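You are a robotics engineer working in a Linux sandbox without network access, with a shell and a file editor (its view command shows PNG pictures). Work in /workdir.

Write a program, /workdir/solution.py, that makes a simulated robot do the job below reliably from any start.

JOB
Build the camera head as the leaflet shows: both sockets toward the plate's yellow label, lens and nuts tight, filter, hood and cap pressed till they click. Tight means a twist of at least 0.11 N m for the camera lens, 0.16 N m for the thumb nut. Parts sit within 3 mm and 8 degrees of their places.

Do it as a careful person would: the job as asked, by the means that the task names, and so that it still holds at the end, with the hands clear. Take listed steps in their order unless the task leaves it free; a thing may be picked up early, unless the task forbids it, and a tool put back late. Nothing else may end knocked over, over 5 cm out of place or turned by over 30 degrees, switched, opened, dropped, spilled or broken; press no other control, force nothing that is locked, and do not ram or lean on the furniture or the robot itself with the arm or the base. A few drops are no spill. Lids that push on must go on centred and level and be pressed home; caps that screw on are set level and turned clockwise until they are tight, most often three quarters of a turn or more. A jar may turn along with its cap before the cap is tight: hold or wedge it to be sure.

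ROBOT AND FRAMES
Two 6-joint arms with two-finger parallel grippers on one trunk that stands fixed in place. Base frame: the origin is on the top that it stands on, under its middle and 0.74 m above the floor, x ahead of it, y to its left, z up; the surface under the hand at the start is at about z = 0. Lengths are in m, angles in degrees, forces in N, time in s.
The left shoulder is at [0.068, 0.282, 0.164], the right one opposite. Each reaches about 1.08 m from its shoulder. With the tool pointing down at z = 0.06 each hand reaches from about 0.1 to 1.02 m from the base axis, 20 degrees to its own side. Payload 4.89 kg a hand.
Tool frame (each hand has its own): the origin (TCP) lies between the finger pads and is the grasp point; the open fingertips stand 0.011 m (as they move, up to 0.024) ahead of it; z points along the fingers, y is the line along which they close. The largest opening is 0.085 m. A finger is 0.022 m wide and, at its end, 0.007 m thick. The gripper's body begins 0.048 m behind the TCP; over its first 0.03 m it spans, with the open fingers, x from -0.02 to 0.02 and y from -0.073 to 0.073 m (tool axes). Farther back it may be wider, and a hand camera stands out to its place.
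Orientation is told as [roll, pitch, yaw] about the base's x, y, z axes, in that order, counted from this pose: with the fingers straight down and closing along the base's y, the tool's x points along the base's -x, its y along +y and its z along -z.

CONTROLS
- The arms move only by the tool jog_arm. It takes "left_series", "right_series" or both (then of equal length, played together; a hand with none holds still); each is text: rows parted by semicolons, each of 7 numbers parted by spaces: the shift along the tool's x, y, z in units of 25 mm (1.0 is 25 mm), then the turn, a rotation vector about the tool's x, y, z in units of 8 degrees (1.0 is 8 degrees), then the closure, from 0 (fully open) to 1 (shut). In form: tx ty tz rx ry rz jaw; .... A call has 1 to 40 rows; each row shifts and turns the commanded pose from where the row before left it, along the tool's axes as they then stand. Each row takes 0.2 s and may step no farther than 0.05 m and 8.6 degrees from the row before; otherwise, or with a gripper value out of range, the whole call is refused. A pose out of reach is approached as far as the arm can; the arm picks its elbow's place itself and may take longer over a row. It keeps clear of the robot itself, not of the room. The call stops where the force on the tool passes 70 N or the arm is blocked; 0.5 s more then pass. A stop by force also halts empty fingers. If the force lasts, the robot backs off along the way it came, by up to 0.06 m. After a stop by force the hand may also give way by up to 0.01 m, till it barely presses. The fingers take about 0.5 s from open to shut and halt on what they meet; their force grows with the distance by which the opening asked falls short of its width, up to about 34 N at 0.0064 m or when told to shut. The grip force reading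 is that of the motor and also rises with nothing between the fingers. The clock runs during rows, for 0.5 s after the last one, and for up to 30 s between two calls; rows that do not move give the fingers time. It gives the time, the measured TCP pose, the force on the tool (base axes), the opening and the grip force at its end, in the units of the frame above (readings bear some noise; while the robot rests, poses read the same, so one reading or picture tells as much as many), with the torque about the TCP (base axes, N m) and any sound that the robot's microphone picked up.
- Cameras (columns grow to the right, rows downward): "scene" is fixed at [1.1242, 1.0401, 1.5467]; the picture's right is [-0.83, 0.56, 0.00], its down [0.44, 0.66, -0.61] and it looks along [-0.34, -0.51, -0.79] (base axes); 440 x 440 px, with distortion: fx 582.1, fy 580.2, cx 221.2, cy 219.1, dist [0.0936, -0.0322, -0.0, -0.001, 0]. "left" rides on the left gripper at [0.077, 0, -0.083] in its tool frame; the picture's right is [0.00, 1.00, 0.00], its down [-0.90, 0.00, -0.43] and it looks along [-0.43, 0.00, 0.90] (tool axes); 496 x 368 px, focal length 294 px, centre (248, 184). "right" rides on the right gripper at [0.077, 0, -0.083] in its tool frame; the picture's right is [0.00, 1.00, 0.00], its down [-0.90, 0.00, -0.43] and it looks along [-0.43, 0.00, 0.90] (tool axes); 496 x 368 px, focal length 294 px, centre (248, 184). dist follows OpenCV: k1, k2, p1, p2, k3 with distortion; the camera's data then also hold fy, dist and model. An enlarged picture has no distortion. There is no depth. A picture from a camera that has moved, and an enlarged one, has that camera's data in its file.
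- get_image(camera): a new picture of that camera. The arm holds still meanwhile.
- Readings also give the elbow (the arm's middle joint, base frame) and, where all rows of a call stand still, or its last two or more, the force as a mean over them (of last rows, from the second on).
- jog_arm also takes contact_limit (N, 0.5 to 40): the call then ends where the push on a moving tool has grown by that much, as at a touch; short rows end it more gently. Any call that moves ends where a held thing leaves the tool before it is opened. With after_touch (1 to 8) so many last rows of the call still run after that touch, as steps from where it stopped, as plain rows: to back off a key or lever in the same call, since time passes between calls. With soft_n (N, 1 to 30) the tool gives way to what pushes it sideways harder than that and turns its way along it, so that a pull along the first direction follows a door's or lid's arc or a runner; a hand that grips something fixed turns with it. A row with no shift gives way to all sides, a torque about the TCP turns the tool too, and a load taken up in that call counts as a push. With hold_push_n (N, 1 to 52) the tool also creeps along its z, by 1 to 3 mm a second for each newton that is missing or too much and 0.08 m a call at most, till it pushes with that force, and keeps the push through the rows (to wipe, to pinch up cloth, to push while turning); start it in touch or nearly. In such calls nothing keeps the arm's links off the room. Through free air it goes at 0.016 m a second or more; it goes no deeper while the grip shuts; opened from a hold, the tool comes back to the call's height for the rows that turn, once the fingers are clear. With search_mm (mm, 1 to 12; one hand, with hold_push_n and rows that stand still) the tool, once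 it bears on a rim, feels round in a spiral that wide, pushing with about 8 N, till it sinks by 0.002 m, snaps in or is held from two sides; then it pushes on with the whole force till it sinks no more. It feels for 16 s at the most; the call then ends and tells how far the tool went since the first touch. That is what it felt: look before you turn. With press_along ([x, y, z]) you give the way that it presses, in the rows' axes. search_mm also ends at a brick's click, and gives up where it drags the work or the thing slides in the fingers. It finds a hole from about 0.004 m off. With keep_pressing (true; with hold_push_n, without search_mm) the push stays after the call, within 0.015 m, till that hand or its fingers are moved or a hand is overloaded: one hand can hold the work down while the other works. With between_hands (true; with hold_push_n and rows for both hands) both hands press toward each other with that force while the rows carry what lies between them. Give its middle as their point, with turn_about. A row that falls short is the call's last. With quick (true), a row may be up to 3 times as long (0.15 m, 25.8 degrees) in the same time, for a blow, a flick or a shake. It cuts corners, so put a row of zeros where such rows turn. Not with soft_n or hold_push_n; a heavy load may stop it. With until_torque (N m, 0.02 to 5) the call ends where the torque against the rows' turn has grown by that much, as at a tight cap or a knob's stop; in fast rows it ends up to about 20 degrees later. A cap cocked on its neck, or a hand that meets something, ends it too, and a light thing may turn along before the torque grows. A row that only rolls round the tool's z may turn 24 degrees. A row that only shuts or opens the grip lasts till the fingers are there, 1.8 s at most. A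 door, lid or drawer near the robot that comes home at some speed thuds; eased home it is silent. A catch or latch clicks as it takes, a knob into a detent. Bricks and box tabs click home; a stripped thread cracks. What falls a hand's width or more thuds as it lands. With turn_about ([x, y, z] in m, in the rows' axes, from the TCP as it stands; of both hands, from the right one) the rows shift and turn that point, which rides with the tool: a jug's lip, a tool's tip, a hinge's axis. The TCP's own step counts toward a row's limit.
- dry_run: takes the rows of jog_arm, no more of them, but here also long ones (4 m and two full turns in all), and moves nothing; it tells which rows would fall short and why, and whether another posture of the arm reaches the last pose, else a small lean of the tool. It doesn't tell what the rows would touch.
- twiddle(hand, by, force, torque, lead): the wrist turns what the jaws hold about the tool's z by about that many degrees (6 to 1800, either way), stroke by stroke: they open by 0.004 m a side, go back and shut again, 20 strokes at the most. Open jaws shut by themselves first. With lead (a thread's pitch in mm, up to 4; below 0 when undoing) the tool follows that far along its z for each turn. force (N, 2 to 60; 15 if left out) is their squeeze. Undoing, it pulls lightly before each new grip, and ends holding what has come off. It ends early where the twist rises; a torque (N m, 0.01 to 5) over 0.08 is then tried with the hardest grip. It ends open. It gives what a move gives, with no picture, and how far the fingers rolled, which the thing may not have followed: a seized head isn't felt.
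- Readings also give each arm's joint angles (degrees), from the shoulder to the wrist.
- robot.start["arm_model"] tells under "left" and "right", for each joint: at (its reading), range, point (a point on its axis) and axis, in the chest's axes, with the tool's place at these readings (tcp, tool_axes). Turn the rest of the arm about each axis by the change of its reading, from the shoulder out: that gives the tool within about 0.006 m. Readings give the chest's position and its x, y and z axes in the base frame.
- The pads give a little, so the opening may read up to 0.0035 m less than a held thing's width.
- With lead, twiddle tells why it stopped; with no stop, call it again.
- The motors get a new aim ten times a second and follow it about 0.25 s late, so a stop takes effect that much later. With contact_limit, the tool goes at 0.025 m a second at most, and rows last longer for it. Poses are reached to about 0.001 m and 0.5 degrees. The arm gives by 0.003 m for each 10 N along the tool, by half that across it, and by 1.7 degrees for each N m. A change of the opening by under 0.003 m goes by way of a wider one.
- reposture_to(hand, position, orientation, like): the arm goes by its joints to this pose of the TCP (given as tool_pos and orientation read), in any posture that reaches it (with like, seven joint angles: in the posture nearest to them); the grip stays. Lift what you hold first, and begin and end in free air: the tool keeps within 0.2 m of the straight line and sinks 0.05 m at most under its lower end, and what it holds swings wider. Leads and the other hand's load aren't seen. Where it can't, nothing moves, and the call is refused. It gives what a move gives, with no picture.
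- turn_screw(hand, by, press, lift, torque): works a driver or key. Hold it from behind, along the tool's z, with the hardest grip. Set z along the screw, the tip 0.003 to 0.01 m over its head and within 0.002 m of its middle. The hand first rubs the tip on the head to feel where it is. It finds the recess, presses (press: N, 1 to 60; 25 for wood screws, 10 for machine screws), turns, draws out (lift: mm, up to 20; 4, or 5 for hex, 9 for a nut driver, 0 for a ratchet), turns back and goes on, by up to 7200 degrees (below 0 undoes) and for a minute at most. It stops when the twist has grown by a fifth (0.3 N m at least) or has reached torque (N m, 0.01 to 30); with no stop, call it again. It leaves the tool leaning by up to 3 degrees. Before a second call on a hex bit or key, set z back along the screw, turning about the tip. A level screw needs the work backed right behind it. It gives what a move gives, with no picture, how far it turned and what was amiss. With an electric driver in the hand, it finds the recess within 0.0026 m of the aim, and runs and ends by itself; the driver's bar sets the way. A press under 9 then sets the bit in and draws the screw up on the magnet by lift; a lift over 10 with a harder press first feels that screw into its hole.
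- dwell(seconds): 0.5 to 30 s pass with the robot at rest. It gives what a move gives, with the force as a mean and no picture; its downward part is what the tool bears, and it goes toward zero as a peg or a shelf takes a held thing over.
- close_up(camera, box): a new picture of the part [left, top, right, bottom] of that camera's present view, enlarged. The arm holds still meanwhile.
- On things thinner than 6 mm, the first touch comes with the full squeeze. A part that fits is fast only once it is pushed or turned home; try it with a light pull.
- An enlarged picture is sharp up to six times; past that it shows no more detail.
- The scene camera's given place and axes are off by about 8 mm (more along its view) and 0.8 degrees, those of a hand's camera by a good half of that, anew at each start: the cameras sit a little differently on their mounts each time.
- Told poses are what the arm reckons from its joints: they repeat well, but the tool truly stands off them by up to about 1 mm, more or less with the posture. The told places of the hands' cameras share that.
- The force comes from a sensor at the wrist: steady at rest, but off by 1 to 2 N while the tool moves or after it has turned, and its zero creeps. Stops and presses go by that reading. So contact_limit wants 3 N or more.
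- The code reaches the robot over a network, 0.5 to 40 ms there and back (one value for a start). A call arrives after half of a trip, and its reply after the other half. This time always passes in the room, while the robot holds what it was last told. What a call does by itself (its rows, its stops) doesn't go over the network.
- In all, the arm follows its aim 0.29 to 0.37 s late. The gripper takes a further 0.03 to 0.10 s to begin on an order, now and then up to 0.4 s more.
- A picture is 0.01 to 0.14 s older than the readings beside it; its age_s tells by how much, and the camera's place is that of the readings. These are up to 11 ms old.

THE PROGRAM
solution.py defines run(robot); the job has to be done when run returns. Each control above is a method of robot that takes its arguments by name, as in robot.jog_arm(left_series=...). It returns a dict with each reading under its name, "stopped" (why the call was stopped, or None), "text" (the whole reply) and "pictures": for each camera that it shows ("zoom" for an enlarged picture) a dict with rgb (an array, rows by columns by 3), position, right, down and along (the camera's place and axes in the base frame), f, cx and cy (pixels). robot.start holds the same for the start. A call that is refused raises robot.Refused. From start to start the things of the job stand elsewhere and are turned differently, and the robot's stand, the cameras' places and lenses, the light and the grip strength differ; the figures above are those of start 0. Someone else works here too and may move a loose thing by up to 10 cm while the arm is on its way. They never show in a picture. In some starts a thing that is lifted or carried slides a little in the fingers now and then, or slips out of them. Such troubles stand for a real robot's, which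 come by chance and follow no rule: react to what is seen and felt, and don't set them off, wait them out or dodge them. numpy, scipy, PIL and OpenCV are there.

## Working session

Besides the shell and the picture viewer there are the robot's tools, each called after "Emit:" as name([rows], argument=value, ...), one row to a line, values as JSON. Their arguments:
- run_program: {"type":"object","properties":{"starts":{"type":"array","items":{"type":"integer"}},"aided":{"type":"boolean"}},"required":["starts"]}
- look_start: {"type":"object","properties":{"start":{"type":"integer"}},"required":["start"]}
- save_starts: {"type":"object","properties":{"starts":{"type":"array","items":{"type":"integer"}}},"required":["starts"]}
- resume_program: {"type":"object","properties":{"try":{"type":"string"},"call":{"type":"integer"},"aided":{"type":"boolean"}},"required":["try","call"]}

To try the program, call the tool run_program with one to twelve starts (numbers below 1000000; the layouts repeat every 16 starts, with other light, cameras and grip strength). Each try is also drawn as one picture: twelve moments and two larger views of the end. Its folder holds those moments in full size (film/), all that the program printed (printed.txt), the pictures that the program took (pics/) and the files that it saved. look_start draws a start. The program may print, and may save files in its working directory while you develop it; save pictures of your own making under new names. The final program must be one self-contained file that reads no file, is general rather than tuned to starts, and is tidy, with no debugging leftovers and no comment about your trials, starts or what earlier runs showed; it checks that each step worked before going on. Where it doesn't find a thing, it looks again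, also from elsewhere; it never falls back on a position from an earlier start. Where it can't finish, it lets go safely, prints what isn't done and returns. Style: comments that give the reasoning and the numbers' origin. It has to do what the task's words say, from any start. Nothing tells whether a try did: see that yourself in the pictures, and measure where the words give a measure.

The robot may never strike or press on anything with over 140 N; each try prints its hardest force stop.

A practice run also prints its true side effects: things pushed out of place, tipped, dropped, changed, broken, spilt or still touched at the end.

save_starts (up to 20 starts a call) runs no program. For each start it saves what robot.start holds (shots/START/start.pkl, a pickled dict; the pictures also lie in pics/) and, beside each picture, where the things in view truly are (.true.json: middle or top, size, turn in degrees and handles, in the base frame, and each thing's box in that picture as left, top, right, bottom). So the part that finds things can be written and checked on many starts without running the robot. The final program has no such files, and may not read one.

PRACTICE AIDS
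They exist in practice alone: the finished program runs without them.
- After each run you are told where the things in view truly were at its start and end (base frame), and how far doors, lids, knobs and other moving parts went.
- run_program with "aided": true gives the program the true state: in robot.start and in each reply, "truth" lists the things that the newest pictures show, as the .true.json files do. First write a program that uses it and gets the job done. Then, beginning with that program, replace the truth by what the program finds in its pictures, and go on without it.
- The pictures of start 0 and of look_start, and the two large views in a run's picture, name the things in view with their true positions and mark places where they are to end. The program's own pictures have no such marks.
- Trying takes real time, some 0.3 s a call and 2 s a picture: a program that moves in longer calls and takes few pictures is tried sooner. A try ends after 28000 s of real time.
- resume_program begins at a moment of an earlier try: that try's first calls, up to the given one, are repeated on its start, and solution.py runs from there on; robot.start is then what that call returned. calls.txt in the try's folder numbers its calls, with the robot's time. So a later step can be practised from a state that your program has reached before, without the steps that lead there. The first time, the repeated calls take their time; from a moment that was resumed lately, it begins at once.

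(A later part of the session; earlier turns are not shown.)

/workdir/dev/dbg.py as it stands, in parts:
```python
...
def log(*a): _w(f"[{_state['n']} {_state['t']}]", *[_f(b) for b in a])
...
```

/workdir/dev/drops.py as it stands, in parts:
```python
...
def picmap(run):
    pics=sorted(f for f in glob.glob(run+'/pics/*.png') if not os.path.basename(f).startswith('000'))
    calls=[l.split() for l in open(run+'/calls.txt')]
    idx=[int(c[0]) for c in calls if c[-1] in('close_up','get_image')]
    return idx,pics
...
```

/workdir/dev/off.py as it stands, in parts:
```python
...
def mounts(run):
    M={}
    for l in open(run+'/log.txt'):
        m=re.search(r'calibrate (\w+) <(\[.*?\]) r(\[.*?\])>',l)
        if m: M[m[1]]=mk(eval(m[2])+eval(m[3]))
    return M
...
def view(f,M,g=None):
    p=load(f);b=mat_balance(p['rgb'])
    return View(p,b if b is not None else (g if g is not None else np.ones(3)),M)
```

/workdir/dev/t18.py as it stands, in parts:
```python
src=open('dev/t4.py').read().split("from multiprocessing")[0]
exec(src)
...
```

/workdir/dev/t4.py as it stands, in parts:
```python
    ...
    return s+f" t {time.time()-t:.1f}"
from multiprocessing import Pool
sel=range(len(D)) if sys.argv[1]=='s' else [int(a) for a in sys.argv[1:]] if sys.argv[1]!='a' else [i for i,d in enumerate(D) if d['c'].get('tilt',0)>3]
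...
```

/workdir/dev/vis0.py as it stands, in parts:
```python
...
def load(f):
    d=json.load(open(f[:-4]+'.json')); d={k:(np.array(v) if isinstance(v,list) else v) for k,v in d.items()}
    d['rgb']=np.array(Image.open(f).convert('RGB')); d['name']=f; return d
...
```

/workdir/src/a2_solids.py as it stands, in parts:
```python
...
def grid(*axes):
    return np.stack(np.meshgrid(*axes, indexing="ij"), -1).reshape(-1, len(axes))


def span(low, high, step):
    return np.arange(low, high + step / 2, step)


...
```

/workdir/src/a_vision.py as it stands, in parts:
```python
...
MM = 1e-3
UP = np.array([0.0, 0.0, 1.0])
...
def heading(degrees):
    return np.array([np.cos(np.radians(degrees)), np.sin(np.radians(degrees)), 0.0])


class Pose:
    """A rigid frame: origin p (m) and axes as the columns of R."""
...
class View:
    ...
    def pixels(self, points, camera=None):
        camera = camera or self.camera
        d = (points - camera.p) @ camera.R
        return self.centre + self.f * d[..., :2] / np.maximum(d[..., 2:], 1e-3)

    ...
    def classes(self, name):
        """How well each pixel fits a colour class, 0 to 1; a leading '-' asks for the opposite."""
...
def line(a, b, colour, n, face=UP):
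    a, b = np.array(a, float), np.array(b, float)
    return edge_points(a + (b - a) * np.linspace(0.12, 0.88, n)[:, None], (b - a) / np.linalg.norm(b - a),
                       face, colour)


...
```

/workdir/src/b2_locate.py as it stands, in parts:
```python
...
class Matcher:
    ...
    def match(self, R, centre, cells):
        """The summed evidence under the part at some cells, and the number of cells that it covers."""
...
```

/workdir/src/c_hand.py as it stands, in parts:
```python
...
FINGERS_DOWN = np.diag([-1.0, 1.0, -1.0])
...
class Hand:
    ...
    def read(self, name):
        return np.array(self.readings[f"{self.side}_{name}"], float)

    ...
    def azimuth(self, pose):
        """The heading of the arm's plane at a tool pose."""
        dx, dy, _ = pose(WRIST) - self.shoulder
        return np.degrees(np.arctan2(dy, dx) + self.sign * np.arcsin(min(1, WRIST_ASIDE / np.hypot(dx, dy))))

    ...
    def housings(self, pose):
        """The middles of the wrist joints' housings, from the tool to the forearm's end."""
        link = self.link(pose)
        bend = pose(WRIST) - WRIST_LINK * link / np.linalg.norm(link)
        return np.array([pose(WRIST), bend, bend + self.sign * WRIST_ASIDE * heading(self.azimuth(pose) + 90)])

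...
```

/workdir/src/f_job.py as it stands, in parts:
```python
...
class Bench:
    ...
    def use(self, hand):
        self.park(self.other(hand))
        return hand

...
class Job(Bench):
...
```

View /workdir/runs/026_start307/film/08_1059s.png

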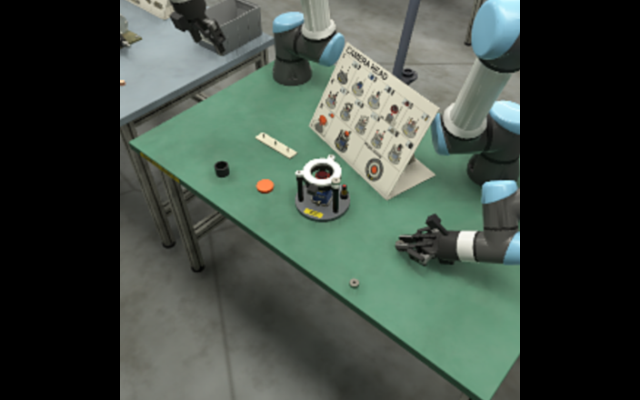

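```bash
cd /workdir && export OMP_NUM_THREADS=1 OPENBLAS_NUM_THREADS=1; cat dev/drops.py dev/lib0.py | head -90; python3 - <<'E'
import cv2,numpy as np
ims=[]
for i in range(16):
    im=cv2.imread(f'/workdir/shots/{i}/pics/000_scene.png')[30:240,150:400]
    im=cv2.resize(im,None,fx=1.5,fy=1.5,interpolation=cv2.INTER_CUBIC);cv2.putText(im,str(i),(5,20),0,.7,(0,0,255),2);ims.append(im)
cv2.imwrite('/workdir/dev/m.png',np.vstack([np.hstack(ims[k:k+4]) for k in range(0,16,4)]))
E
```

```text
exec(open('dev/off.py').read())
def picmap(run):
    pics=sorted(f for f in glob.glob(run+'/pics/*.png') if not os.path.basename(f).startswith('000'))
    calls=[l.split() for l in open(run+'/calls.txt')]
    idx=[int(c[0]) for c in calls if c[-1] in('close_up','get_image')]
    return idx,pics
def drops(pattern='runs/023_start*'):
    out=[]
    for run in sorted(glob.glob(pattern)):
        idx,pics=picmap(run);ev=None
        for l in open(run+'/log.txt'):
            k=re.match(r'\[(\d+) \S+\] (SHOT|EVENT) (.*)',l)
            if not k: continue
            d=json.loads(k[3]);i=idx.index(int(k[1]))
            if k[2]=='EVENT': ev=dict(d,wide=pics[i])
            elif d['n']: out.append(dict(d,run=run,files=pics[i-d['n']+1:i+1],ev=ev,part=STEPS[d['k']][0]))
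    return out
if __name__=='__main__':
    D=drops()
    for i,d in enumerate(D): print(i,d['part'].name[:4],d['c'].get('tilt',0),d['n'],end=' | ')
    run='runs/023_start201';idx,pics=picmap(run)
    n=int(re.search(r'\[(\d+) \S+\] GRIPPER',open(run+'/log.txt').read())[1]);print(pics[idx.index(n)])
import numpy as np, cv2
from scipy.spatial.transform import Rotation as Rot
R0=np.diag([-1.,1.,-1.])
def ori(roll=0,pitch=0,yaw=0):
    return Rot.from_euler('xyz',[roll,pitch,yaw],degrees=True).as_matrix()@R0
class Arm:
    def __init__(s,robot,side,st):
        s.robot=robot;s.side=side;s.st=st;s.jaw=0.
    @property
    def p(s): return np.array(s.st['r'][s.side+'_tool_pos'],float)
    @property
    def R(s): return ori(*s.st['r'][s.side+'_orientation'])
    def get(s,k): return np.array(s.st['r'][s.side+'_'+k])
    def rows(s,p,R,jaw,step=0.04,astep=8,p0=None,R0_=None,n=None):
        p0=s.p if p0 is None else p0; Ra=s.R if R0_ is None else R0_
        rv=Rot.from_matrix(Ra.T@R).as_rotvec()
        d=np.array(p)-p0
        if n is None: n=max(1,int(np.ceil(max(np.linalg.norm(d)/step,np.degrees(np.linalg.norm(rv))/astep))))
        out=[]
        for i in range(n):
            Ri=Ra@Rot.from_rotvec(rv*i/n).as_matrix()
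            out.append(list(Ri.T@d/n/0.025)+list(np.degrees(rv/n)/8)+[jaw])
        return out
    def jog(s,rows,**kw):
        txt=';'.join(' '.join('%.5f'%v for v in r) for r in rows)
        r=s.robot.jog_arm(**{s.side+'_series':txt},**kw)
        s.st['r']=r; s.jaw=rows[-1][6]
        return r
    def move(s,p,R=None,jaw=None,step=0.04,astep=8,**kw):
        R=s.R if R is None else R
        jaw=s.jaw if jaw is None else jaw
        return s.jog(s.rows(p,R,jaw,step,astep),**kw)
def project(pic,P):
    d=np.asarray(P,float)-pic['position']
    x=d@pic['right']/(d@pic['along']);y=d@pic['down']/(d@pic['along'])
    if 'dist' in pic:
        k1,k2,p1,p2,k3=pic['dist'];r2=x*x+y*y;g=1+k1*r2+k2*r2**2+k3*r2**3
        x,y=x*g+2*p1*x*y+p2*(r2+2*x*x),y*g+p1*(r2+2*y*y)+2*p2*x*y
    return np.stack([pic['cx']+pic['f']*x,pic['cy']+pic.get('fy',pic['f'])*y],-1)
CAM_P=np.array([0.077,0,-0.083])
a_=np.radians(25.5)
CAM_R=np.array([[0,1,0],[-np.cos(a_),0,-np.sin(a_)],[-np.sin(a_),0,np.cos(a_)]]).T
def campic(arm):
    Rc=arm.R@CAM_R
    return dict(position=arm.p+arm.R@CAM_P,right=Rc[:,0],down=Rc[:,1],along=Rc[:,2],f=293.6,cx=248.,cy=184.)
def zoom(arm,P,z):
    u,v=project(campic(arm),P)
    w,h=248/z,184/z
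    u=min(max(u,w),496-w);v=min(max(v,h),368-h)
    return arm.robot.close_up(camera=arm.side,box=[int(round(u-w)),int(round(v-h)),int(round(u+w)),int(round(v+h))])['pictures']['zoom']
def view(arm,T,R,d,off=0.):
    # put T at distance d on the ray that lies `off` degrees above the camera's axis
    ray=R@CAM_R@np.array([0,-np.sin(np.radians(off)),np.cos(np.radians(off))])
    return arm.move(np.array(T)-d*ray-R@CAM_P,R)
def things(r,name): return [t for t in r['truth'] if t['name']==name]
```

View /workdir/dev/m.png

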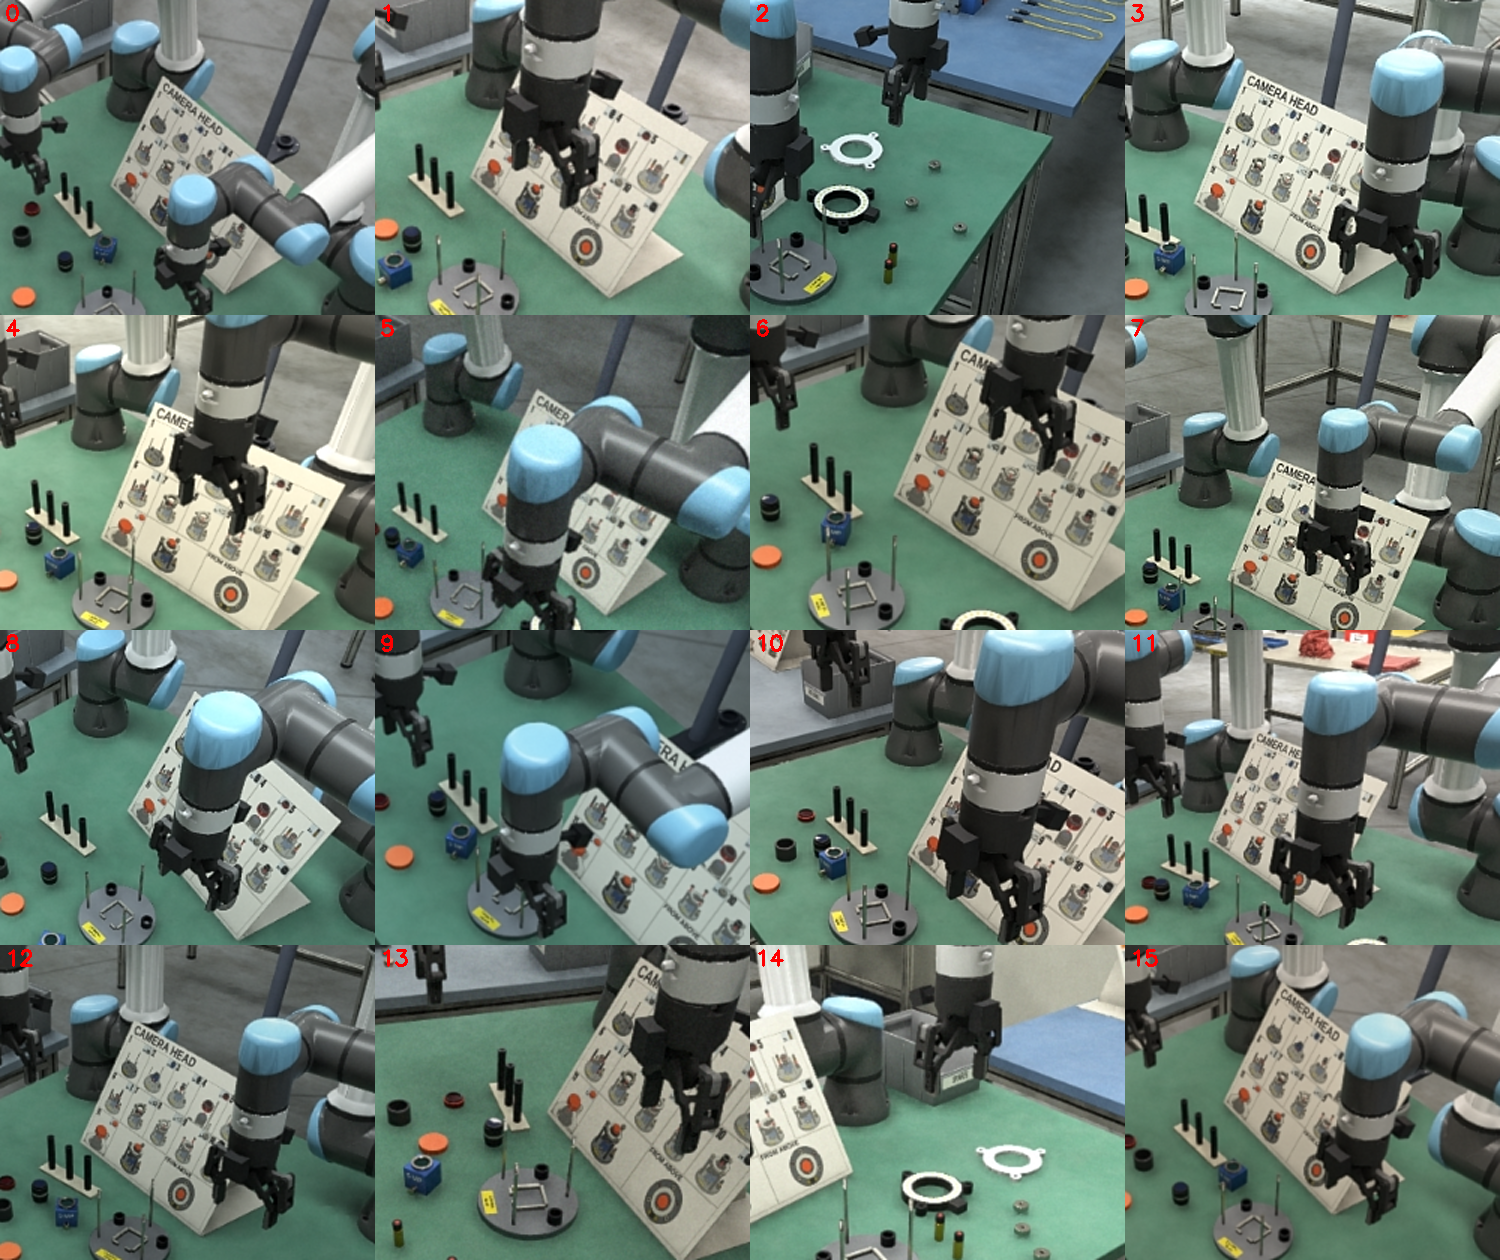

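```bash
cd /workdir && export OMP_NUM_THREADS=1 OPENBLAS_NUM_THREADS=1; cat dev/off.py; ls -d runs/* | tr '\n' ' '; cat > dev/t19.py <<'E'
src=open('dev/t4.py').read().split("from multiprocessing")[0]
exec(src)
def ends(run):
    idx,pics=picmap(run);M=mounts(run)
    calls=[l.split() for l in open(run+'/calls.txt')]
    wide=[pics[idx.index(int(c[0]))] for c in calls if c[-1]=='get_image' and int(c[0])<80]
    pts=[]
    for f in wide:
        side='left' if 'left' in f else 'right'
        v=view(f,M[side])
        xs,ys=span(.15,.40,.002),span(-.3,.45,.002)
        P=grid(xs,ys,[0]).reshape(len(xs),len(ys),3)
        r,g,b=[cv2.remap(v.image[...,k],v.pixels(P).astype(np.float32),None,cv2.INTER_LINEAR) for k in range(3)]
        m=((r>120)&(r>=g*.97)&(b>.6*r)).astype(np.uint8)
        n,lab,s,_=cv2.connectedComponentsWithStats(cv2.morphologyEx(m,cv2.MORPH_CLOSE,np.ones((5,5))))
        if n<2: continue
        k=1+s[1:,4].argmax()
        if s[k,4]<300: continue
        col=[(xs[np.where(lab[:,j]==k)[0].max()],ys[j]) for j in range(len(ys)) if (lab[:,j]==k).any()]
        pts.append((side,np.array(col)))
    return pts
if __name__=='__main__':
    import matplotlib; matplotlib.use('Agg'); import matplotlib.pyplot as plt
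    runs=sorted(glob.glob('runs/02[3-6]*'))
    fig,ax=plt.subplots(5,5,figsize=(16,10))
    for a,run in zip(ax.ravel(),runs):
        for s,c in ends(run): a.plot(c[:,1],c[:,0],'r' if s=='left' else 'b')
        a.set_title(run[5:]+' '+str(int(run.split('start')[1])%16));a.set_xlim(-.3,.45);a.set_ylim(.15,.4);a.grid()
    plt.tight_layout();plt.savefig('dev/m.png',dpi=90)
E
python3 dev/t19.py
```

```text
import sys,json,glob,time,re,os;sys.path.insert(0,'dev')
exec(''.join(open('src/%s.py'%n).read() for n in ('a_vision','a2_solids','b_parts','b2_locate','c_hand','e_grip')))
LOG=[]
def log(*a): LOG.append(a)
from vis0 import load,sheet
def mk(c): return Pose().nudged(np.array(c)*[MM,MM,MM,.017453,.017453,.017453])
NM={'head plate':PLATE,'inspection camera':CAMERA,'camera lens':LENS,'lens filter':FILTER,'lens hood':HOOD,'lens cap':CAP,'spacer tube':TUBE,'line laser':LASER,'thumb nut':NUT,'ring light':RING,'diffuser ring':DIFFUSER}
def mounts(run):
    M={}
    for l in open(run+'/log.txt'):
        m=re.search(r'calibrate (\w+) <(\[.*?\]) r(\[.*?\])>',l)
        if m: M[m[1]]=mk(eval(m[2])+eval(m[3]))
    return M
def foot(t):
    p=NM[t['name']];y=t['yaw']-90;c=np.array([*t['centre'][:2],p.stand*MM])
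    if p is CAMERA: c-=7*MM*heading(y)
    if p is DIFFUSER: c+=9.7*MM*heading(y)
    return upright(c,y)
def draw(v,pose,o,sc=2):
    im=cv2.resize(np.clip(v.image,0,255).astype(np.uint8),None,fx=sc,fy=sc,interpolation=cv2.INTER_AREA if sc<1 else cv2.INTER_CUBIC)
    if pose is None: return im
    o=o[((v.camera.p-pose(o[:,:3]))*(o[:,6:9]@pose.R.T)).sum(1)>0]
    for u,w in (v.pixels(pose(o[:,:3]))+.5)*sc-.5:
        if 0<=u<im.shape[1]-1 and 0<=w<im.shape[0]-1: cv2.circle(im,(int(round(u*8)),int(round(w*8))),7,(255,0,255),-1,cv2.LINE_AA,3)
    return im
def view(f,M,g=None):
    p=load(f);b=mat_balance(p['rgb'])
    return View(p,b if b is not None else (g if g is not None else np.ones(3)),M)
runs/002_start1 runs/003_start0 runs/004_start14 runs/005_start14 runs/006_start14 runs/007_start14 runs/008_start14 runs/009_start14 runs/010_start14 runs/011_start14 runs/012_start0 runs/012_start12 runs/012_start3 runs/012_start5 runs/012_start6 runs/012_start9 runs/013_start5 runs/014_start0 runs/014_start12 runs/014_start6 runs/014_start9 runs/015_start2 runs/015_start5 runs/016_start5 runs/017_start5 runs/018_start5 runs/019_start0 runs/019_start2 runs/020_start0 runs/020_start3 runs/020_start6 runs/020_start9 runs/021_start3 runs/022_start101 runs/022_start102 runs/022_start103 runs/022_start104 runs/022_start105 runs/022_start106 runs/022_start107 runs/022_start108 runs/022_start109 runs/022_start110 runs/022_start111 runs/022_start112 runs/023_start201 runs/023_start202 runs/023_start203 runs/023_start204 runs/023_start205 runs/023_start206 runs/023_start207 runs/023_start208 runs/024_start203 runs/025_start301 runs/025_start302 runs/025_start303 runs/025_start304 runs/026_start305 runs/026_start306 runs/026_start307 runs/026_start308 runs/026_start309 runs/026_start310 runs/026_start311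 runs/026_start312 Traceback (most recent call last):
  File "/workdir/dev/t19.py", line 23, in <module>
    import matplotlib; matplotlib.use('Agg'); import matplotlib.pyplot as plt
    ^^^^^^^^^^^^^^^^^
ModuleNotFoundError: No module named 'matplotlib'
```

```bash
cd /workdir && export OMP_NUM_THREADS=1 OPENBLAS_NUM_THREADS=1; python3 - <<'E'
s=open('dev/t19.py').read().split("if __name__")[0]
s+='''if __name__=='__main__':
    runs=sorted(glob.glob('runs/02[2356]*'))
    seen=set();ims=[]
    for run in runs[::-1]:
        L=int(run.split('start')[1])%16
        if L in seen: continue
        seen.add(L)
        im=np.full((200,400,3),255,np.uint8)
        px=lambda x,y:(int((y+.3)*500),int((x-.1)*600))
        for y in span(-.3,.4,.1): cv2.line(im,px(.1,y),px(.42,y),(200,200,200) if abs(y)>.01 else (0,0,0))
        for x in (.2,.25,.3,.35): cv2.line(im,px(x,-.3),px(x,.5),(200,200,200))
        for s,c in ends(run): cv2.polylines(im,[np.array([px(*p) for p in c])],False,(0,0,255) if s=='left' else (255,0,0))
        cv2.putText(im,run[5:]+' L%d'%L,(5,15),0,.5,(0,0,0));ims.append(im)
    ims+=[ims[0]*0]*(16-len(ims))
    cv2.imwrite('dev/m.png',np.vstack([np.hstack(ims[k:k+4]) for k in range(0,16,4)]))
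'''
open('dev/t19.py','w').write(s)
E
python3 dev/t19.py
```

```text
(no output)
```

View /workdir/dev/m.png

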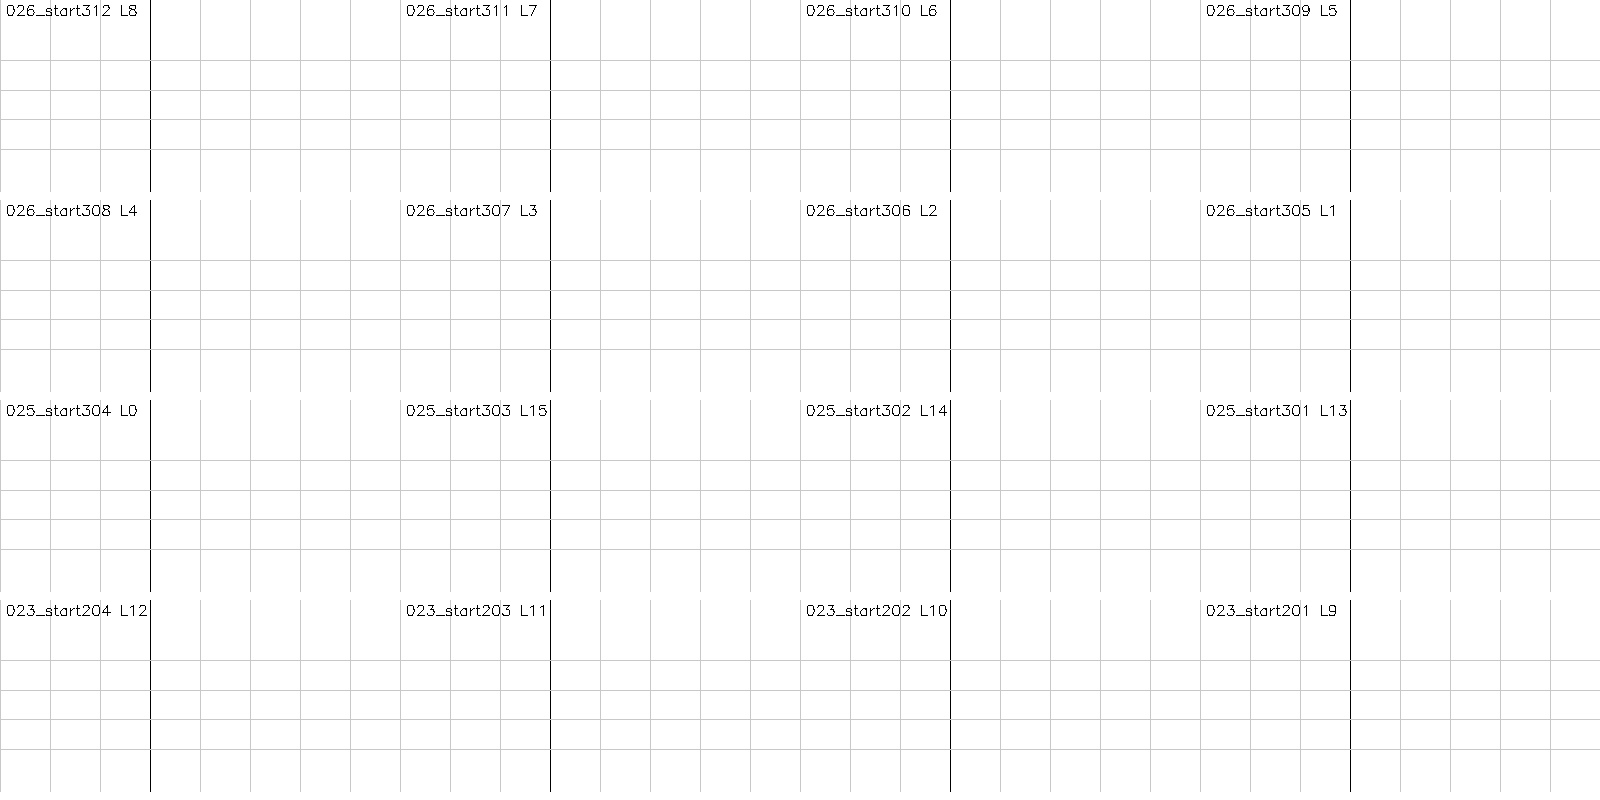

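```bash
cd /workdir && export OMP_NUM_THREADS=1 OPENBLAS_NUM_THREADS=1; cat > dev/t20.py <<'E'
exec(open('dev/t19.py').read().split("if __name__")[0])
ims=[]
for run in ['runs/026_start307','runs/026_start306']:
    idx,pics=picmap(run);M=mounts(run)
    calls=[l.split() for l in open(run+'/calls.txt')]
    wide=[pics[idx.index(int(c[0]))] for c in calls if c[-1]=='get_image' and int(c[0])<80]
    print(wide)
    ims.append(np.hstack([cv2.imread(f) for f in wide[:3]]))
cv2.imwrite('dev/m.png',np.vstack(ims))
E
python3 dev/t20.py
```

```text
['runs/026_start307/pics/003_right.png', 'runs/026_start307/pics/031_right.png', 'runs/026_start307/pics/047_left.png', 'runs/026_start307/pics/056_right.png']
['runs/026_start306/pics/003_right.png', 'runs/026_start306/pics/031_right.png', 'runs/026_start306/pics/050_left.png']
```

View /workdir/dev/m.png

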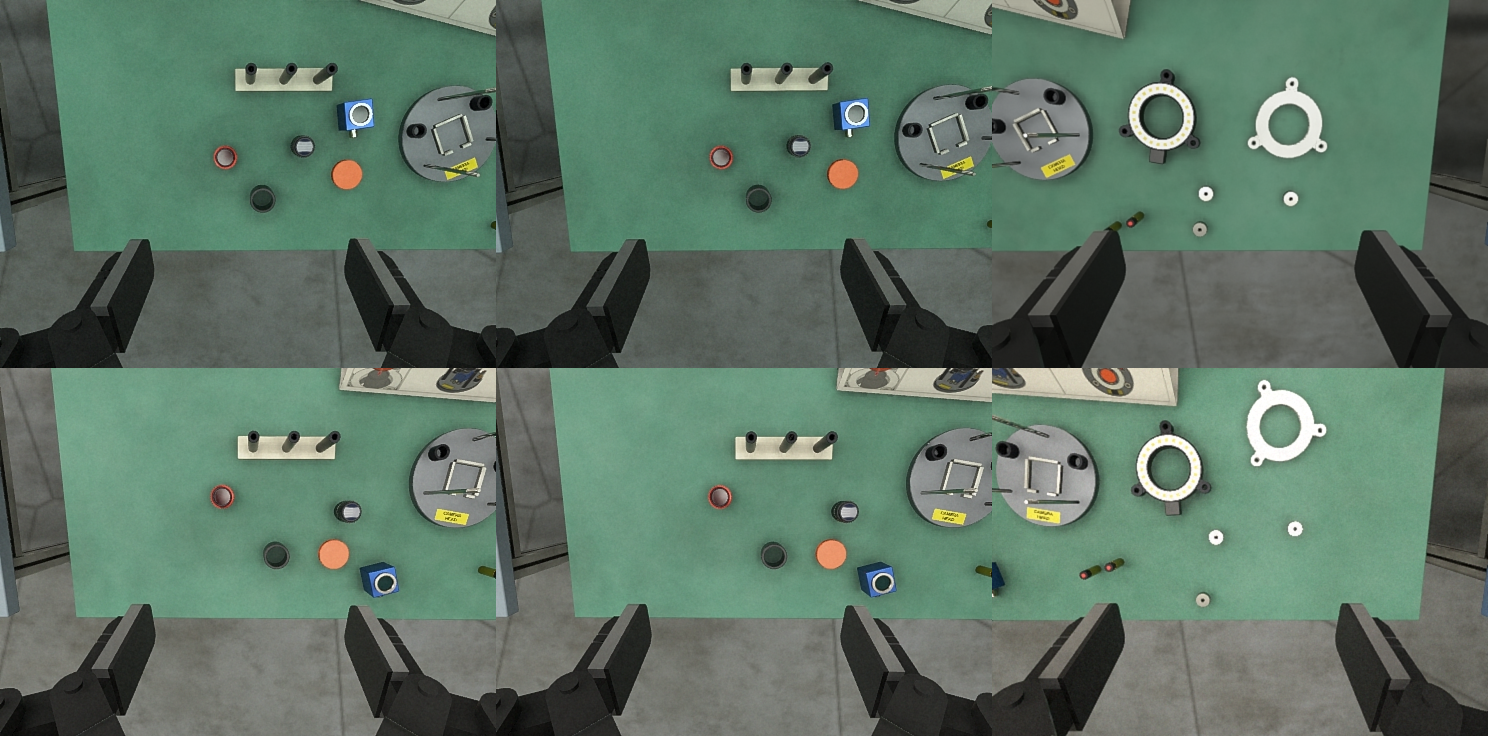

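```bash
cd /workdir && export OMP_NUM_THREADS=1 OPENBLAS_NUM_THREADS=1; cat > dev/t19.py <<'E'
src=open('dev/t4.py').read().split("from multiprocessing")[0]
exec(src)
def footline(run):
    idx,pics=picmap(run);M=mounts(run)
    calls=[l.split() for l in open(run+'/calls.txt')]
    wide=[pics[idx.index(int(c[0]))] for c in calls if c[-1]=='get_image' and int(c[0])<80][:3]
    pts=[]
    for f in wide[1:]:
        side='left' if 'left' in f else 'right'
        v=view(f,M[side]);m=v.classes('mat')<.5
        n,lab,s,_=cv2.connectedComponentsWithStats(m.astype(np.uint8))
        k=lab[1,-3 if side=='right' else 2]
        if k==0: continue
        for u in range(m.shape[1]):
            col=np.where(lab[:100,u]==k)[0]
            if len(col) and col.max()>2:
                d=v.camera.R@np.r_[(np.array([u,col.max()])-v.centre)/v.f,1]
                pts.append(v.camera.p-d*v.camera.p[2]/d[2])
    return np.array(pts)
def leaflet(run):
    p=footline(run)
    if len(p)<30: return None
    best=None;rng=np.random.default_rng(0)
    for _ in range(200):
        i,j=rng.integers(len(p),size=2)
        if abs(p[i,1]-p[j,1])<.03: continue
        a=(p[i,0]-p[j,0])/(p[i,1]-p[j,1]);ok=np.abs(p[:,0]-p[i,0]-a*(p[:,1]-p[i,1]))<.003
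        if best is None or ok.sum()>best.sum(): best=ok
    q=p[best];a,c=np.polyfit(q[:,1],q[:,0],1)
    return a,c,q[:,1].min(),q[:,1].max()
if __name__=='__main__':
    out={}
    for run in sorted(glob.glob('runs/02[356]*')):
        r=leaflet(run)
        if r is None: print(run,None);continue
        a,c,y0,y1=r;n=np.array([1,-a])/np.hypot(1,a)
        out[run]=r
        print(run[5:],int(run.split('start')[1])%16,'turn %.1f'%np.degrees(np.arctan(a)),'ends',(np.array([[a*y0+c,y0],[a*y1+c,y1]])/MM).round().tolist(),'w',round((y1-y0)*np.hypot(1,a)/MM),'top-left',((np.array([a*y1+c,y1])-.148*n)/MM).round())
    pickle.dump(out,open('dev/leaf.pkl','wb'))
E
python3 dev/t19.py
```

```text
023_start201 9 turn -1.0 ends [[341.0, 18.0], [334.0, 436.0]] w 419 top-left [186. 434.]
023_start202 10 turn 1.6 ends [[335.0, -42.0], [347.0, 374.0]] w 417 top-left [199. 378.]
023_start203 11 turn 15.6 ends [[285.0, -88.0], [356.0, 165.0]] w 263 top-left [213. 205.]
023_start204 12 turn 10.8 ends [[276.0, -257.0], [356.0, 162.0]] w 426 top-left [211. 190.]
023_start205 13 turn -3.3 ends [[336.0, -131.0], [312.0, 285.0]] w 417 top-left [164. 276.]
023_start206 14 turn -1.7 ends [[320.0, -163.0], [308.0, 258.0]] w 421 top-left [160. 253.]
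023_start207 15 turn 3.7 ends [[283.0, -82.0], [299.0, 164.0]] w 247 top-left [151. 174.]
runs/023_start208 None
025_start301 13 turn -3.2 ends [[336.0, -134.0], [312.0, 283.0]] w 418 top-left [165. 275.]
025_start302 14 turn -1.9 ends [[318.0, -163.0], [305.0, 257.0]] w 420 top-left [157. 252.]
025_start303 15 turn 3.9 ends [[278.0, -161.0], [301.0, 172.0]] w 333 top-left [153. 182.]
runs/025_start304 None
026_start305 1 turn -0.2 ends [[309.0, -177.0], [308.0, 243.0]] w 419 top-left [160. 242.]
026_start306 2 turn 4.0 ends [[310.0, -86.0], [339.0, 331.0]] w 418 top-left [191. 341.]
026_start307 3 turn 13.7 ends [[283.0, -28.0], [351.0, 250.0]] w 285 top-left [207. 285.]
026_start308 4 turn -3.4 ends [[345.0, -65.0], [320.0, 352.0]] w 418 top-left [172. 344.]
026_start309 5 turn 8.9 ends [[290.0, 113.0], [297.0, 164.0]] w 51 top-left [151. 186.]
026_start310 6 turn 1.7 ends [[301.0, -104.0], [314.0, 314.0]] w 418 top-left [166. 318.]
026_start311 7 turn 0.3 ends [[339.0, -46.0], [341.0, 371.0]] w 418 top-left [193. 372.]
026_start312 8 turn 13.2 ends [[283.0, 32.0], [341.0, 278.0]] w 253 top-left [197. 312.]
```

```bash
cd /workdir && export OMP_NUM_THREADS=1 OPENBLAS_NUM_THREADS=1; cat > dev/t18.py <<'E'
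src=open('dev/t4.py').read().split("from multiprocessing")[0]
exec(src)
b=Job(NS(start=st))
def upper(hand,pose):
    e,n=heading(hand.azimuth(pose)),heading(hand.azimuth(pose)+90)
    W=hand.housings(pose)[2]-hand.shoulder;d=np.linalg.norm(W)
    th=np.arctan2(W[2],W@e)+np.arccos(np.clip((.425**2+d*d-.392**2)/(2*.425*d),-1,1))
    return hand.shoulder-hand.sign*.138*n+np.outer(span(0,.425,.005),np.cos(th)*e+np.sin(th)*UP),np.degrees(th)
for h in (b.left,b.right): print(upper(h,h.reading)[0][[0,-1]],upper(h,h.reading)[1],h.azimuth(h.reading),h.housings(h.reading))
L=pickle.load(open('dev/leaf.pkl','rb'))
for run,(a,c,y0,y1) in L.items():
    txt=open(run+'/log.txt').read()
    nrm=np.array([1,-a,0])/np.hypot(1,a);ys=span(y1-.42*nrm[0],y1,.005)
    edge=np.column_stack([a*ys+c,ys,0*ys])-.148*nrm+.26*UP
    out=[]
    for l in txt.split('\n'):
        m=re.match(r' +\((\d+) \S+\) (\w) \w+.*? p=(\[.*?\]) o=(\[.*?\])',l)
        if not m: continue
        h=b.left if m[2]=='l' else b.right
        P=Pose(np.array(eval(m[3]))*MM,Rotation.from_euler('xyz',eval(m[4]),degrees=True).as_matrix()@FINGERS_DOWN)
        pts,th=upper(h,P);out.append((round(np.linalg.norm(pts[:,None]-edge,axis=2).min()/MM),int(m[1]),m[2],round(th),round(h.azimuth(P)),(P.p/MM).round().tolist(),round(180-P.tilt)))
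    print(run[-3:],sorted(out)[0],[o for o in out if run.endswith('307') and o[1]==476])
E
python3 dev/t18.py
```

```text
[[ 0.0674855   0.28219777  0.1639    ]
 [-0.01084074  0.27799988  0.58159891]] 100.63556863875797 3.0678258851915534 [[0.46857763 0.3077     0.48679963]
 [0.36872109 0.3023482  0.48662535]
 [0.36154967 0.43615616 0.48662535]]
[[ 0.01550372 -0.28940455  0.1639    ]
 [ 0.08962429 -0.26409355  0.58162059]] 79.38028187698481 18.854222837455207 [[ 0.5498     -0.11117763  0.50729963]
 [ 0.45516563 -0.14349377  0.50735603]
 [ 0.49846926 -0.27030384  0.50735603]]
201 (33, 227, 'l', 62, 19, [653.0, 478.0, 27.0], 0) []
202 (40, 52, 'l', 65, 22, [625.0, 503.0, 26.0], 0) []
203 (74, 129, 'r', 58, 10, [735.0, -163.0, 209.0], 0) []
204 (53, 138, 'r', 53, 18, [655.0, -85.0, 23.0], 0) []
205 (33, 158, 'l', 63, 11, [648.0, 393.0, 27.0], 0) []
206 (48, 106, 'l', 62, 4, [650.0, 323.0, 27.0], 0) []
207 (39, 163, 'r', 45, 31, [673.0, 104.0, 206.0], 0) []
301 (33, 83, 'l', 115, 55, [344.0, 589.0, 212.0], 0) []
302 (62, 1, 'l', 83, 15, [541.0, 430.0, 399.0], 16) []
303 (72, 69, 'r', 79, 6, [540.0, -230.0, 400.0], 16) []
305 (33, 259, 'l', 46, -9, [667.0, 142.0, 29.0], 25) []
306 (13, 434, 'l', 70, 41, [475.0, 341.0, 24.0], 65) []
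307 (18, 514, 'l', 39, 9, [595.0, 332.0, 83.0], 65) [(25, 476, 'l', 44, 12, [646.0, 325.0, 202.0], 60)]
308 (35, 432, 'l', 63, 12, [645.0, 409.0, 27.0], 0) []
309 (34, 621, 'r', 52, 23, [634.0, -34.0, 23.0], 0) []
310 (9, 78, 'l', 77, 35, [382.0, 642.0, 43.0], 35) []
311 (37, 291, 'l', 67, 23, [607.0, 508.0, 26.0], 0) []
312 (35, 80, 'l', 70, 31, [580.0, 576.0, 48.0], 0) []
```

```bash
cd /workdir && grep -E "^\s+\((48[4-9]|49[0-4]|51[0-9]|52[0-2]) |^\[(51[0-9]) .*regrip" runs/026_start307/log.txt | cut -c1-200; echo; grep -E "^\s+\((43[1-8]) " runs/026_start306/log.txt | cut -c1-200; echo;  grep -E "^\s+\((7[5-9]|8[0-2]) " runs/026_start310/log.txt | cut -c1-200; grep -l "blocked" runs/*/log.txt; cat runs/026_start307/printed.txt
```

```text
    (484 1329.0) l jog p=[693.6, 304.4, 206.2] o=[0.0, -0.4, 165.0] F=[-5.0, -8.8, -5.0] w=85.1  
    (486 1339.8) l jog p=[639.6, 331.6, 83.3] o=[0.1, 65.0, 44.5] F=[-1.4, -7.6, -4.0] w=35.3  
    (487 1343.5) l jog{'contact_limit': 5.0} p=[639.4, 331.8, 23.3] o=[0.1, 64.9, 44.5] F=[-0.1, 0.0, -0.3] w=35.3  
    (488 1345.2) l jog p=[639.4, 331.9, 23.3] o=[0.1, 64.9, 44.5] F=[0.2, 0.7, 0.3] w=24.1  
    (489 1348.3) l jog{'contact_limit': 12} p=[639.3, 331.5, 82.9] o=[0.1, 64.9, 44.5] F=[0.0, -0.6, -0.9] w=24.1  
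    (490 1354.4) l jog p=[571.1, 339.4, 57.9] o=[-0.1, -24.9, -59.8] F=[0.4, 8.1, 5.5] w=24.1  
    (491 1358.4) l jog{'contact_limit': 4.0} p=[571.6, 339.4, 29.4] o=[-0.1, -24.9, -59.8] F=[0.2, 0.0, 0.6] w=24.1 stopped in row 18 (left hand): the force on the tool changed by as much as was asked
    (492 1359.5) l jog p=[571.5, 339.4, 29.3] o=[-0.1, -24.9, -59.8] F=[0.0, 0.3, -0.1] w=33.3  
    (493 1362.0) l jog p=[571.5, 339.3, 200.0] o=[-0.1, -24.9, -59.8] F=[0.0, 0.1, -0.7] w=33.3  
    (494 1364.3) l jog p=[580.2, 394.5, 207.2] o=[0.1, 0.0, -89.9] F=[2.5, 0.5, -0.9] w=85.1  
    (510 1415.0) l jog p=[520.1, 289.5, 203.2] o=[0.1, 0.0, 30.0] F=[2.9, 5.4, 0.8] w=85.1  
    (512 1418.7) l jog p=[615.5, 264.6, 202.3] o=[0.2, 0.0, 120.3] F=[0.2, 1.4, -1.0] w=85.1  
[513 1418.7] regrip nut -92.53 left lean 64.95 25.00 tilt 179.95 90.00 room [571.81, 339.19, 27.72] wrist 4.29 -76.67
    (514 1428.9) l jog p=[594.8, 331.7, 83.4] o=[-0.3, 65.1, 19.0] F=[5.0, 3.7, -0.6] w=35.3  
    (515 1432.6) l jog{'contact_limit': 5.0} p=[595.2, 331.7, 24.2] o=[-0.2, 64.9, 19.1] F=[-0.3, 0.0, 0.1] w=35.3  
    (516 1433.9) l jog p=[595.2, 331.7, 24.1] o=[-0.2, 64.9, 19.1] F=[-0.3, -0.1, -0.2] w=24.4  
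    (517 1437.0) l jog{'contact_limit': 12} p=[594.8, 331.6, 83.4] o=[-0.2, 64.9, 19.1] F=[0.1, 0.2, -0.6] w=24.4  
    (518 1442.5) l jog p=[571.5, 338.7, 58.6] o=[-0.1, -25.1, -60.0] F=[-1.6, 7.4, 5.5] w=24.4  
    (519 1446.6) l jog{'contact_limit': 4.0} p=[571.5, 339.9, 29.4] o=[-0.1, -25.1, -60.0] F=[-0.1, -0.4, 0.5] w=24.4 stopped in row 18 (left hand): the force on the tool changed by as much as was ask
    (520 1447.7) l jog p=[571.5, 339.9, 29.3] o=[-0.1, -25.1, -60.0] F=[0.0, 0.0, -0.1] w=33.3  
    (521 1450.1) l jog p=[571.0, 339.8, 199.9] o=[-0.1, -25.1, -60.0] F=[-0.4, 0.1, -0.7] w=33.3  
    (522 1452.7) l jog p=[579.7, 395.6, 206.8] o=[0.1, -0.1, -89.9] F=[2.6, 0.4, -0.9] w=85.1  

    (431 1053.5) l jog p=[488.6, 311.1, 29.0] o=[-0.1, -25.2, 119.9] F=[-0.2, -0.6, -0.2] w=24.0  
    (432 1056.5) l jog{'contact_limit': 12} p=[488.2, 311.0, 88.1] o=[-0.1, -25.2, 119.9] F=[0.0, 0.1, -0.8] w=24.0  
    (433 1061.3) l jog p=[475.4, 340.6, 52.1] o=[0.5, 64.9, 105.7] F=[-3.0, -1.1, 2.4] w=24.0  
    (434 1065.1) l jog{'contact_limit': 4.0} p=[475.1, 340.9, 23.9] o=[0.5, 64.9, 105.7] F=[-0.1, -0.4, -0.5] w=24.0 stopped in row 17 (left hand): the force on the tool changed by as much as was aske
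    (435 1066.1) l jog p=[475.1, 340.9, 23.9] o=[0.5, 64.9, 105.7] F=[-0.2, -0.5, -0.6] w=33.6  
    (436 1068.5) l jog p=[474.0, 340.8, 200.0] o=[0.5, 64.8, 105.7] F=[0.4, -0.2, -1.0] w=33.6  
    (437 1075.8) l jog p=[514.0, 386.6, 203.8] o=[0.3, -0.2, -120.0] F=[8.0, 0.9, -10.3] w=84.8  

    (75 138.3) l jog p=[514.5, 44.9, 71.4] o=[6.9, -3.7, -32.4] F=[-1.1, 0.5, -0.3] w=43.9  
    (76 141.4) l jog{'contact_limit': 12} p=[515.3, 44.9, 130.8] o=[6.9, -3.6, -32.4] F=[-1.9, 1.9, -3.6] w=43.9  
    (77 147.9) l jog p=[382.1, 641.5, 73.8] o=[-0.1, -35.1, 105.2] F=[-13.7, -6.2, -1.1] w=43.9  
    (78 152.1) l jog{'contact_limit': 4.0} p=[382.3, 641.9, 42.9] o=[0.0, -35.0, 105.1] F=[0.7, -0.1, -0.4] w=43.9 stopped in row 18 (left hand): the force on the tool changed by as much as was asked;
    (79 153.2) l jog p=[382.3, 641.9, 42.9] o=[0.0, -35.0, 105.1] F=[0.8, -0.1, -0.5] w=52.0  
    (80 155.5) l jog p=[382.3, 641.8, 199.4] o=[0.0, -35.0, 105.1] F=[0.3, 0.0, -0.5] w=52.0  
    (81 160.5) l jog p=[319.2, 686.3, 211.5] o=[0.1, -0.1, -30.1] F=[14.5, 6.1, -0.1] w=85.1  
runs/026_start306/log.txt
runs/026_start307/log.txt
Step 3: the filter did not come between the fingers.
Step 6: the spacer slipped out of the fingers.
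Step 10: the diffuser slipped out of the fingers.
Step 11: the nut slipped out of the fingers.
Step 12: the nut slipped out of the fingers.
Step 13: the nut slipped out of the fingers.
Step 13: the left arm was stopped: stopped in row 22 (left hand): the arm was blocked (upper arm on something outside); the commanded pose is now the measured one.
Step 15: the cap slipped out of the fingers.
The camera head is built.
```

```bash
cd /workdir && grep -n -B4 -A3 "blocked" runs/026_start306/log.txt | cut -c1-240; cat runs/026_start306/printed.txt; python3 - <<'E'
import cv2,numpy as np,glob
ims=[]
for f in sorted(glob.glob('/workdir/runs/026_start306/film/*'))[6:12]:
    ims.append(cv2.imread(f)[:,120:520])
cv2.imwrite('/workdir/dev/m.png',np.vstack([np.hstack(ims[:3]),np.hstack(ims[3:])]))
E
```

```text
368-[332 685.6] examine nut [520.0, 233.19, 15.0] <[519.8, 231.8, 14.0] r[67.2, -167.0, -0.1]> 0.86
369-[332 685.6]   truth (([520.0, 230.0, 7.0] 180)) got ([519.82, 231.85, 7.01] 179.95)
370-[332 685.6] regrip nut -92.54 left lean 65.04 25.00 tilt 179.95 90.00 room [405.0, 408.61, 27.72] wrist -1.25 86.23
371-    (333 697.4) l jog p=[534.8, 228.8, 84.6] o=[-0.1, 65.1, -11.3] F=[-1.1, -1.6, 2.7] w=34.8  
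372:    (334 699.1) l jog{'contact_limit': 5.0} p=[535.6, 228.8, 71.6] o=[0.2, 64.5, -11.0] F=[-0.5, -0.2, 0.3] w=34.8 stopped in row 7 (left hand): the arm was blocked (upper arm on something outside); the commanded pose is now  
373-    (335 699.9) l jog p=[536.3, 228.5, 73.9] o=[0.5, 64.0, -10.8] F=[-0.5, -0.2, -0.2] w=34.8  
374-    (336 700.7) l jog p=[536.5, 228.4, 74.0] o=[0.6, 63.9, -10.7] F=[-0.2, 0.3, -0.1] w=34.8  
375-    (337 701.5) l jog p=[535.5, 228.9, 84.6] o=[0.5, 64.4, -10.8] F=[-0.1, 0.0, -0.5] w=34.8  
Step 6: the spacer slipped out of the fingers.
Step 9: the ring light slipped out of the fingers.
Step 9: the ring light could not be taken up.
Step 11: the nut slipped out of the fingers.
Step 11: the nut could not be taken up.
Step 12: the nut slipped out of the fingers.
Step 13: the nut slipped out of the fingers.
Step 13: the nut could not be taken up.
Step 13: the nut could not be taken up.
Step 13: the nut could not be taken up.
Step 13: the nut could not be taken up.
Step 13: the nut could not be taken up.
Gave up: step 13 failed 6 times. Not fitted: nut, hood, cap.
```

View /workdir/dev/m.png

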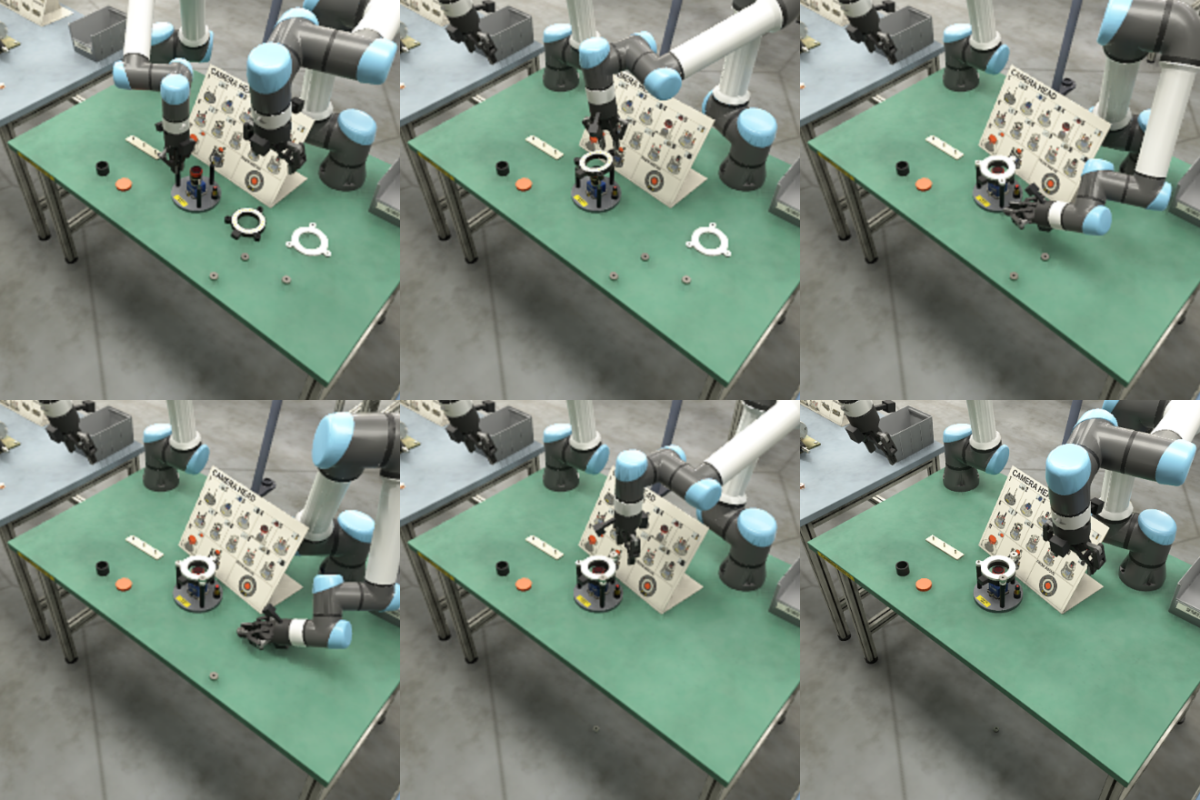

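```bash
cd /workdir && export OMP_NUM_THREADS=1 OPENBLAS_NUM_THREADS=1; cat runs/026_start306/pics/000_scene.json; python3 - <<'E'
import cv2,numpy as np,glob
f=sorted(glob.glob('/workdir/runs/026_start306/film/*'))
a=cv2.imread(f[8])[40:240,120+160:120+360];b=cv2.imread(f[10])[40:240,120+160:120+360]
cv2.imwrite('/workdir/dev/m.png',np.hstack([cv2.resize(x,None,fx=4,fy=4,interpolation=cv2.INTER_CUBIC) for x in (a,b)]))
E
```

```text
{"position": [1.2494, 0.824, 1.1092], "right": [-0.6648, 0.747, 0.0], "down": [0.5362, 0.4772, -0.6963], "along": [-0.5201, -0.4629, -0.7178], "f": 525.3, "cx": 221.2, "cy": 219.1, "fy": 523.6, "dist": [0.0936, -0.0322, -0.0, -0.001, 0], "model": "radial", "age_s": 0.127}
```

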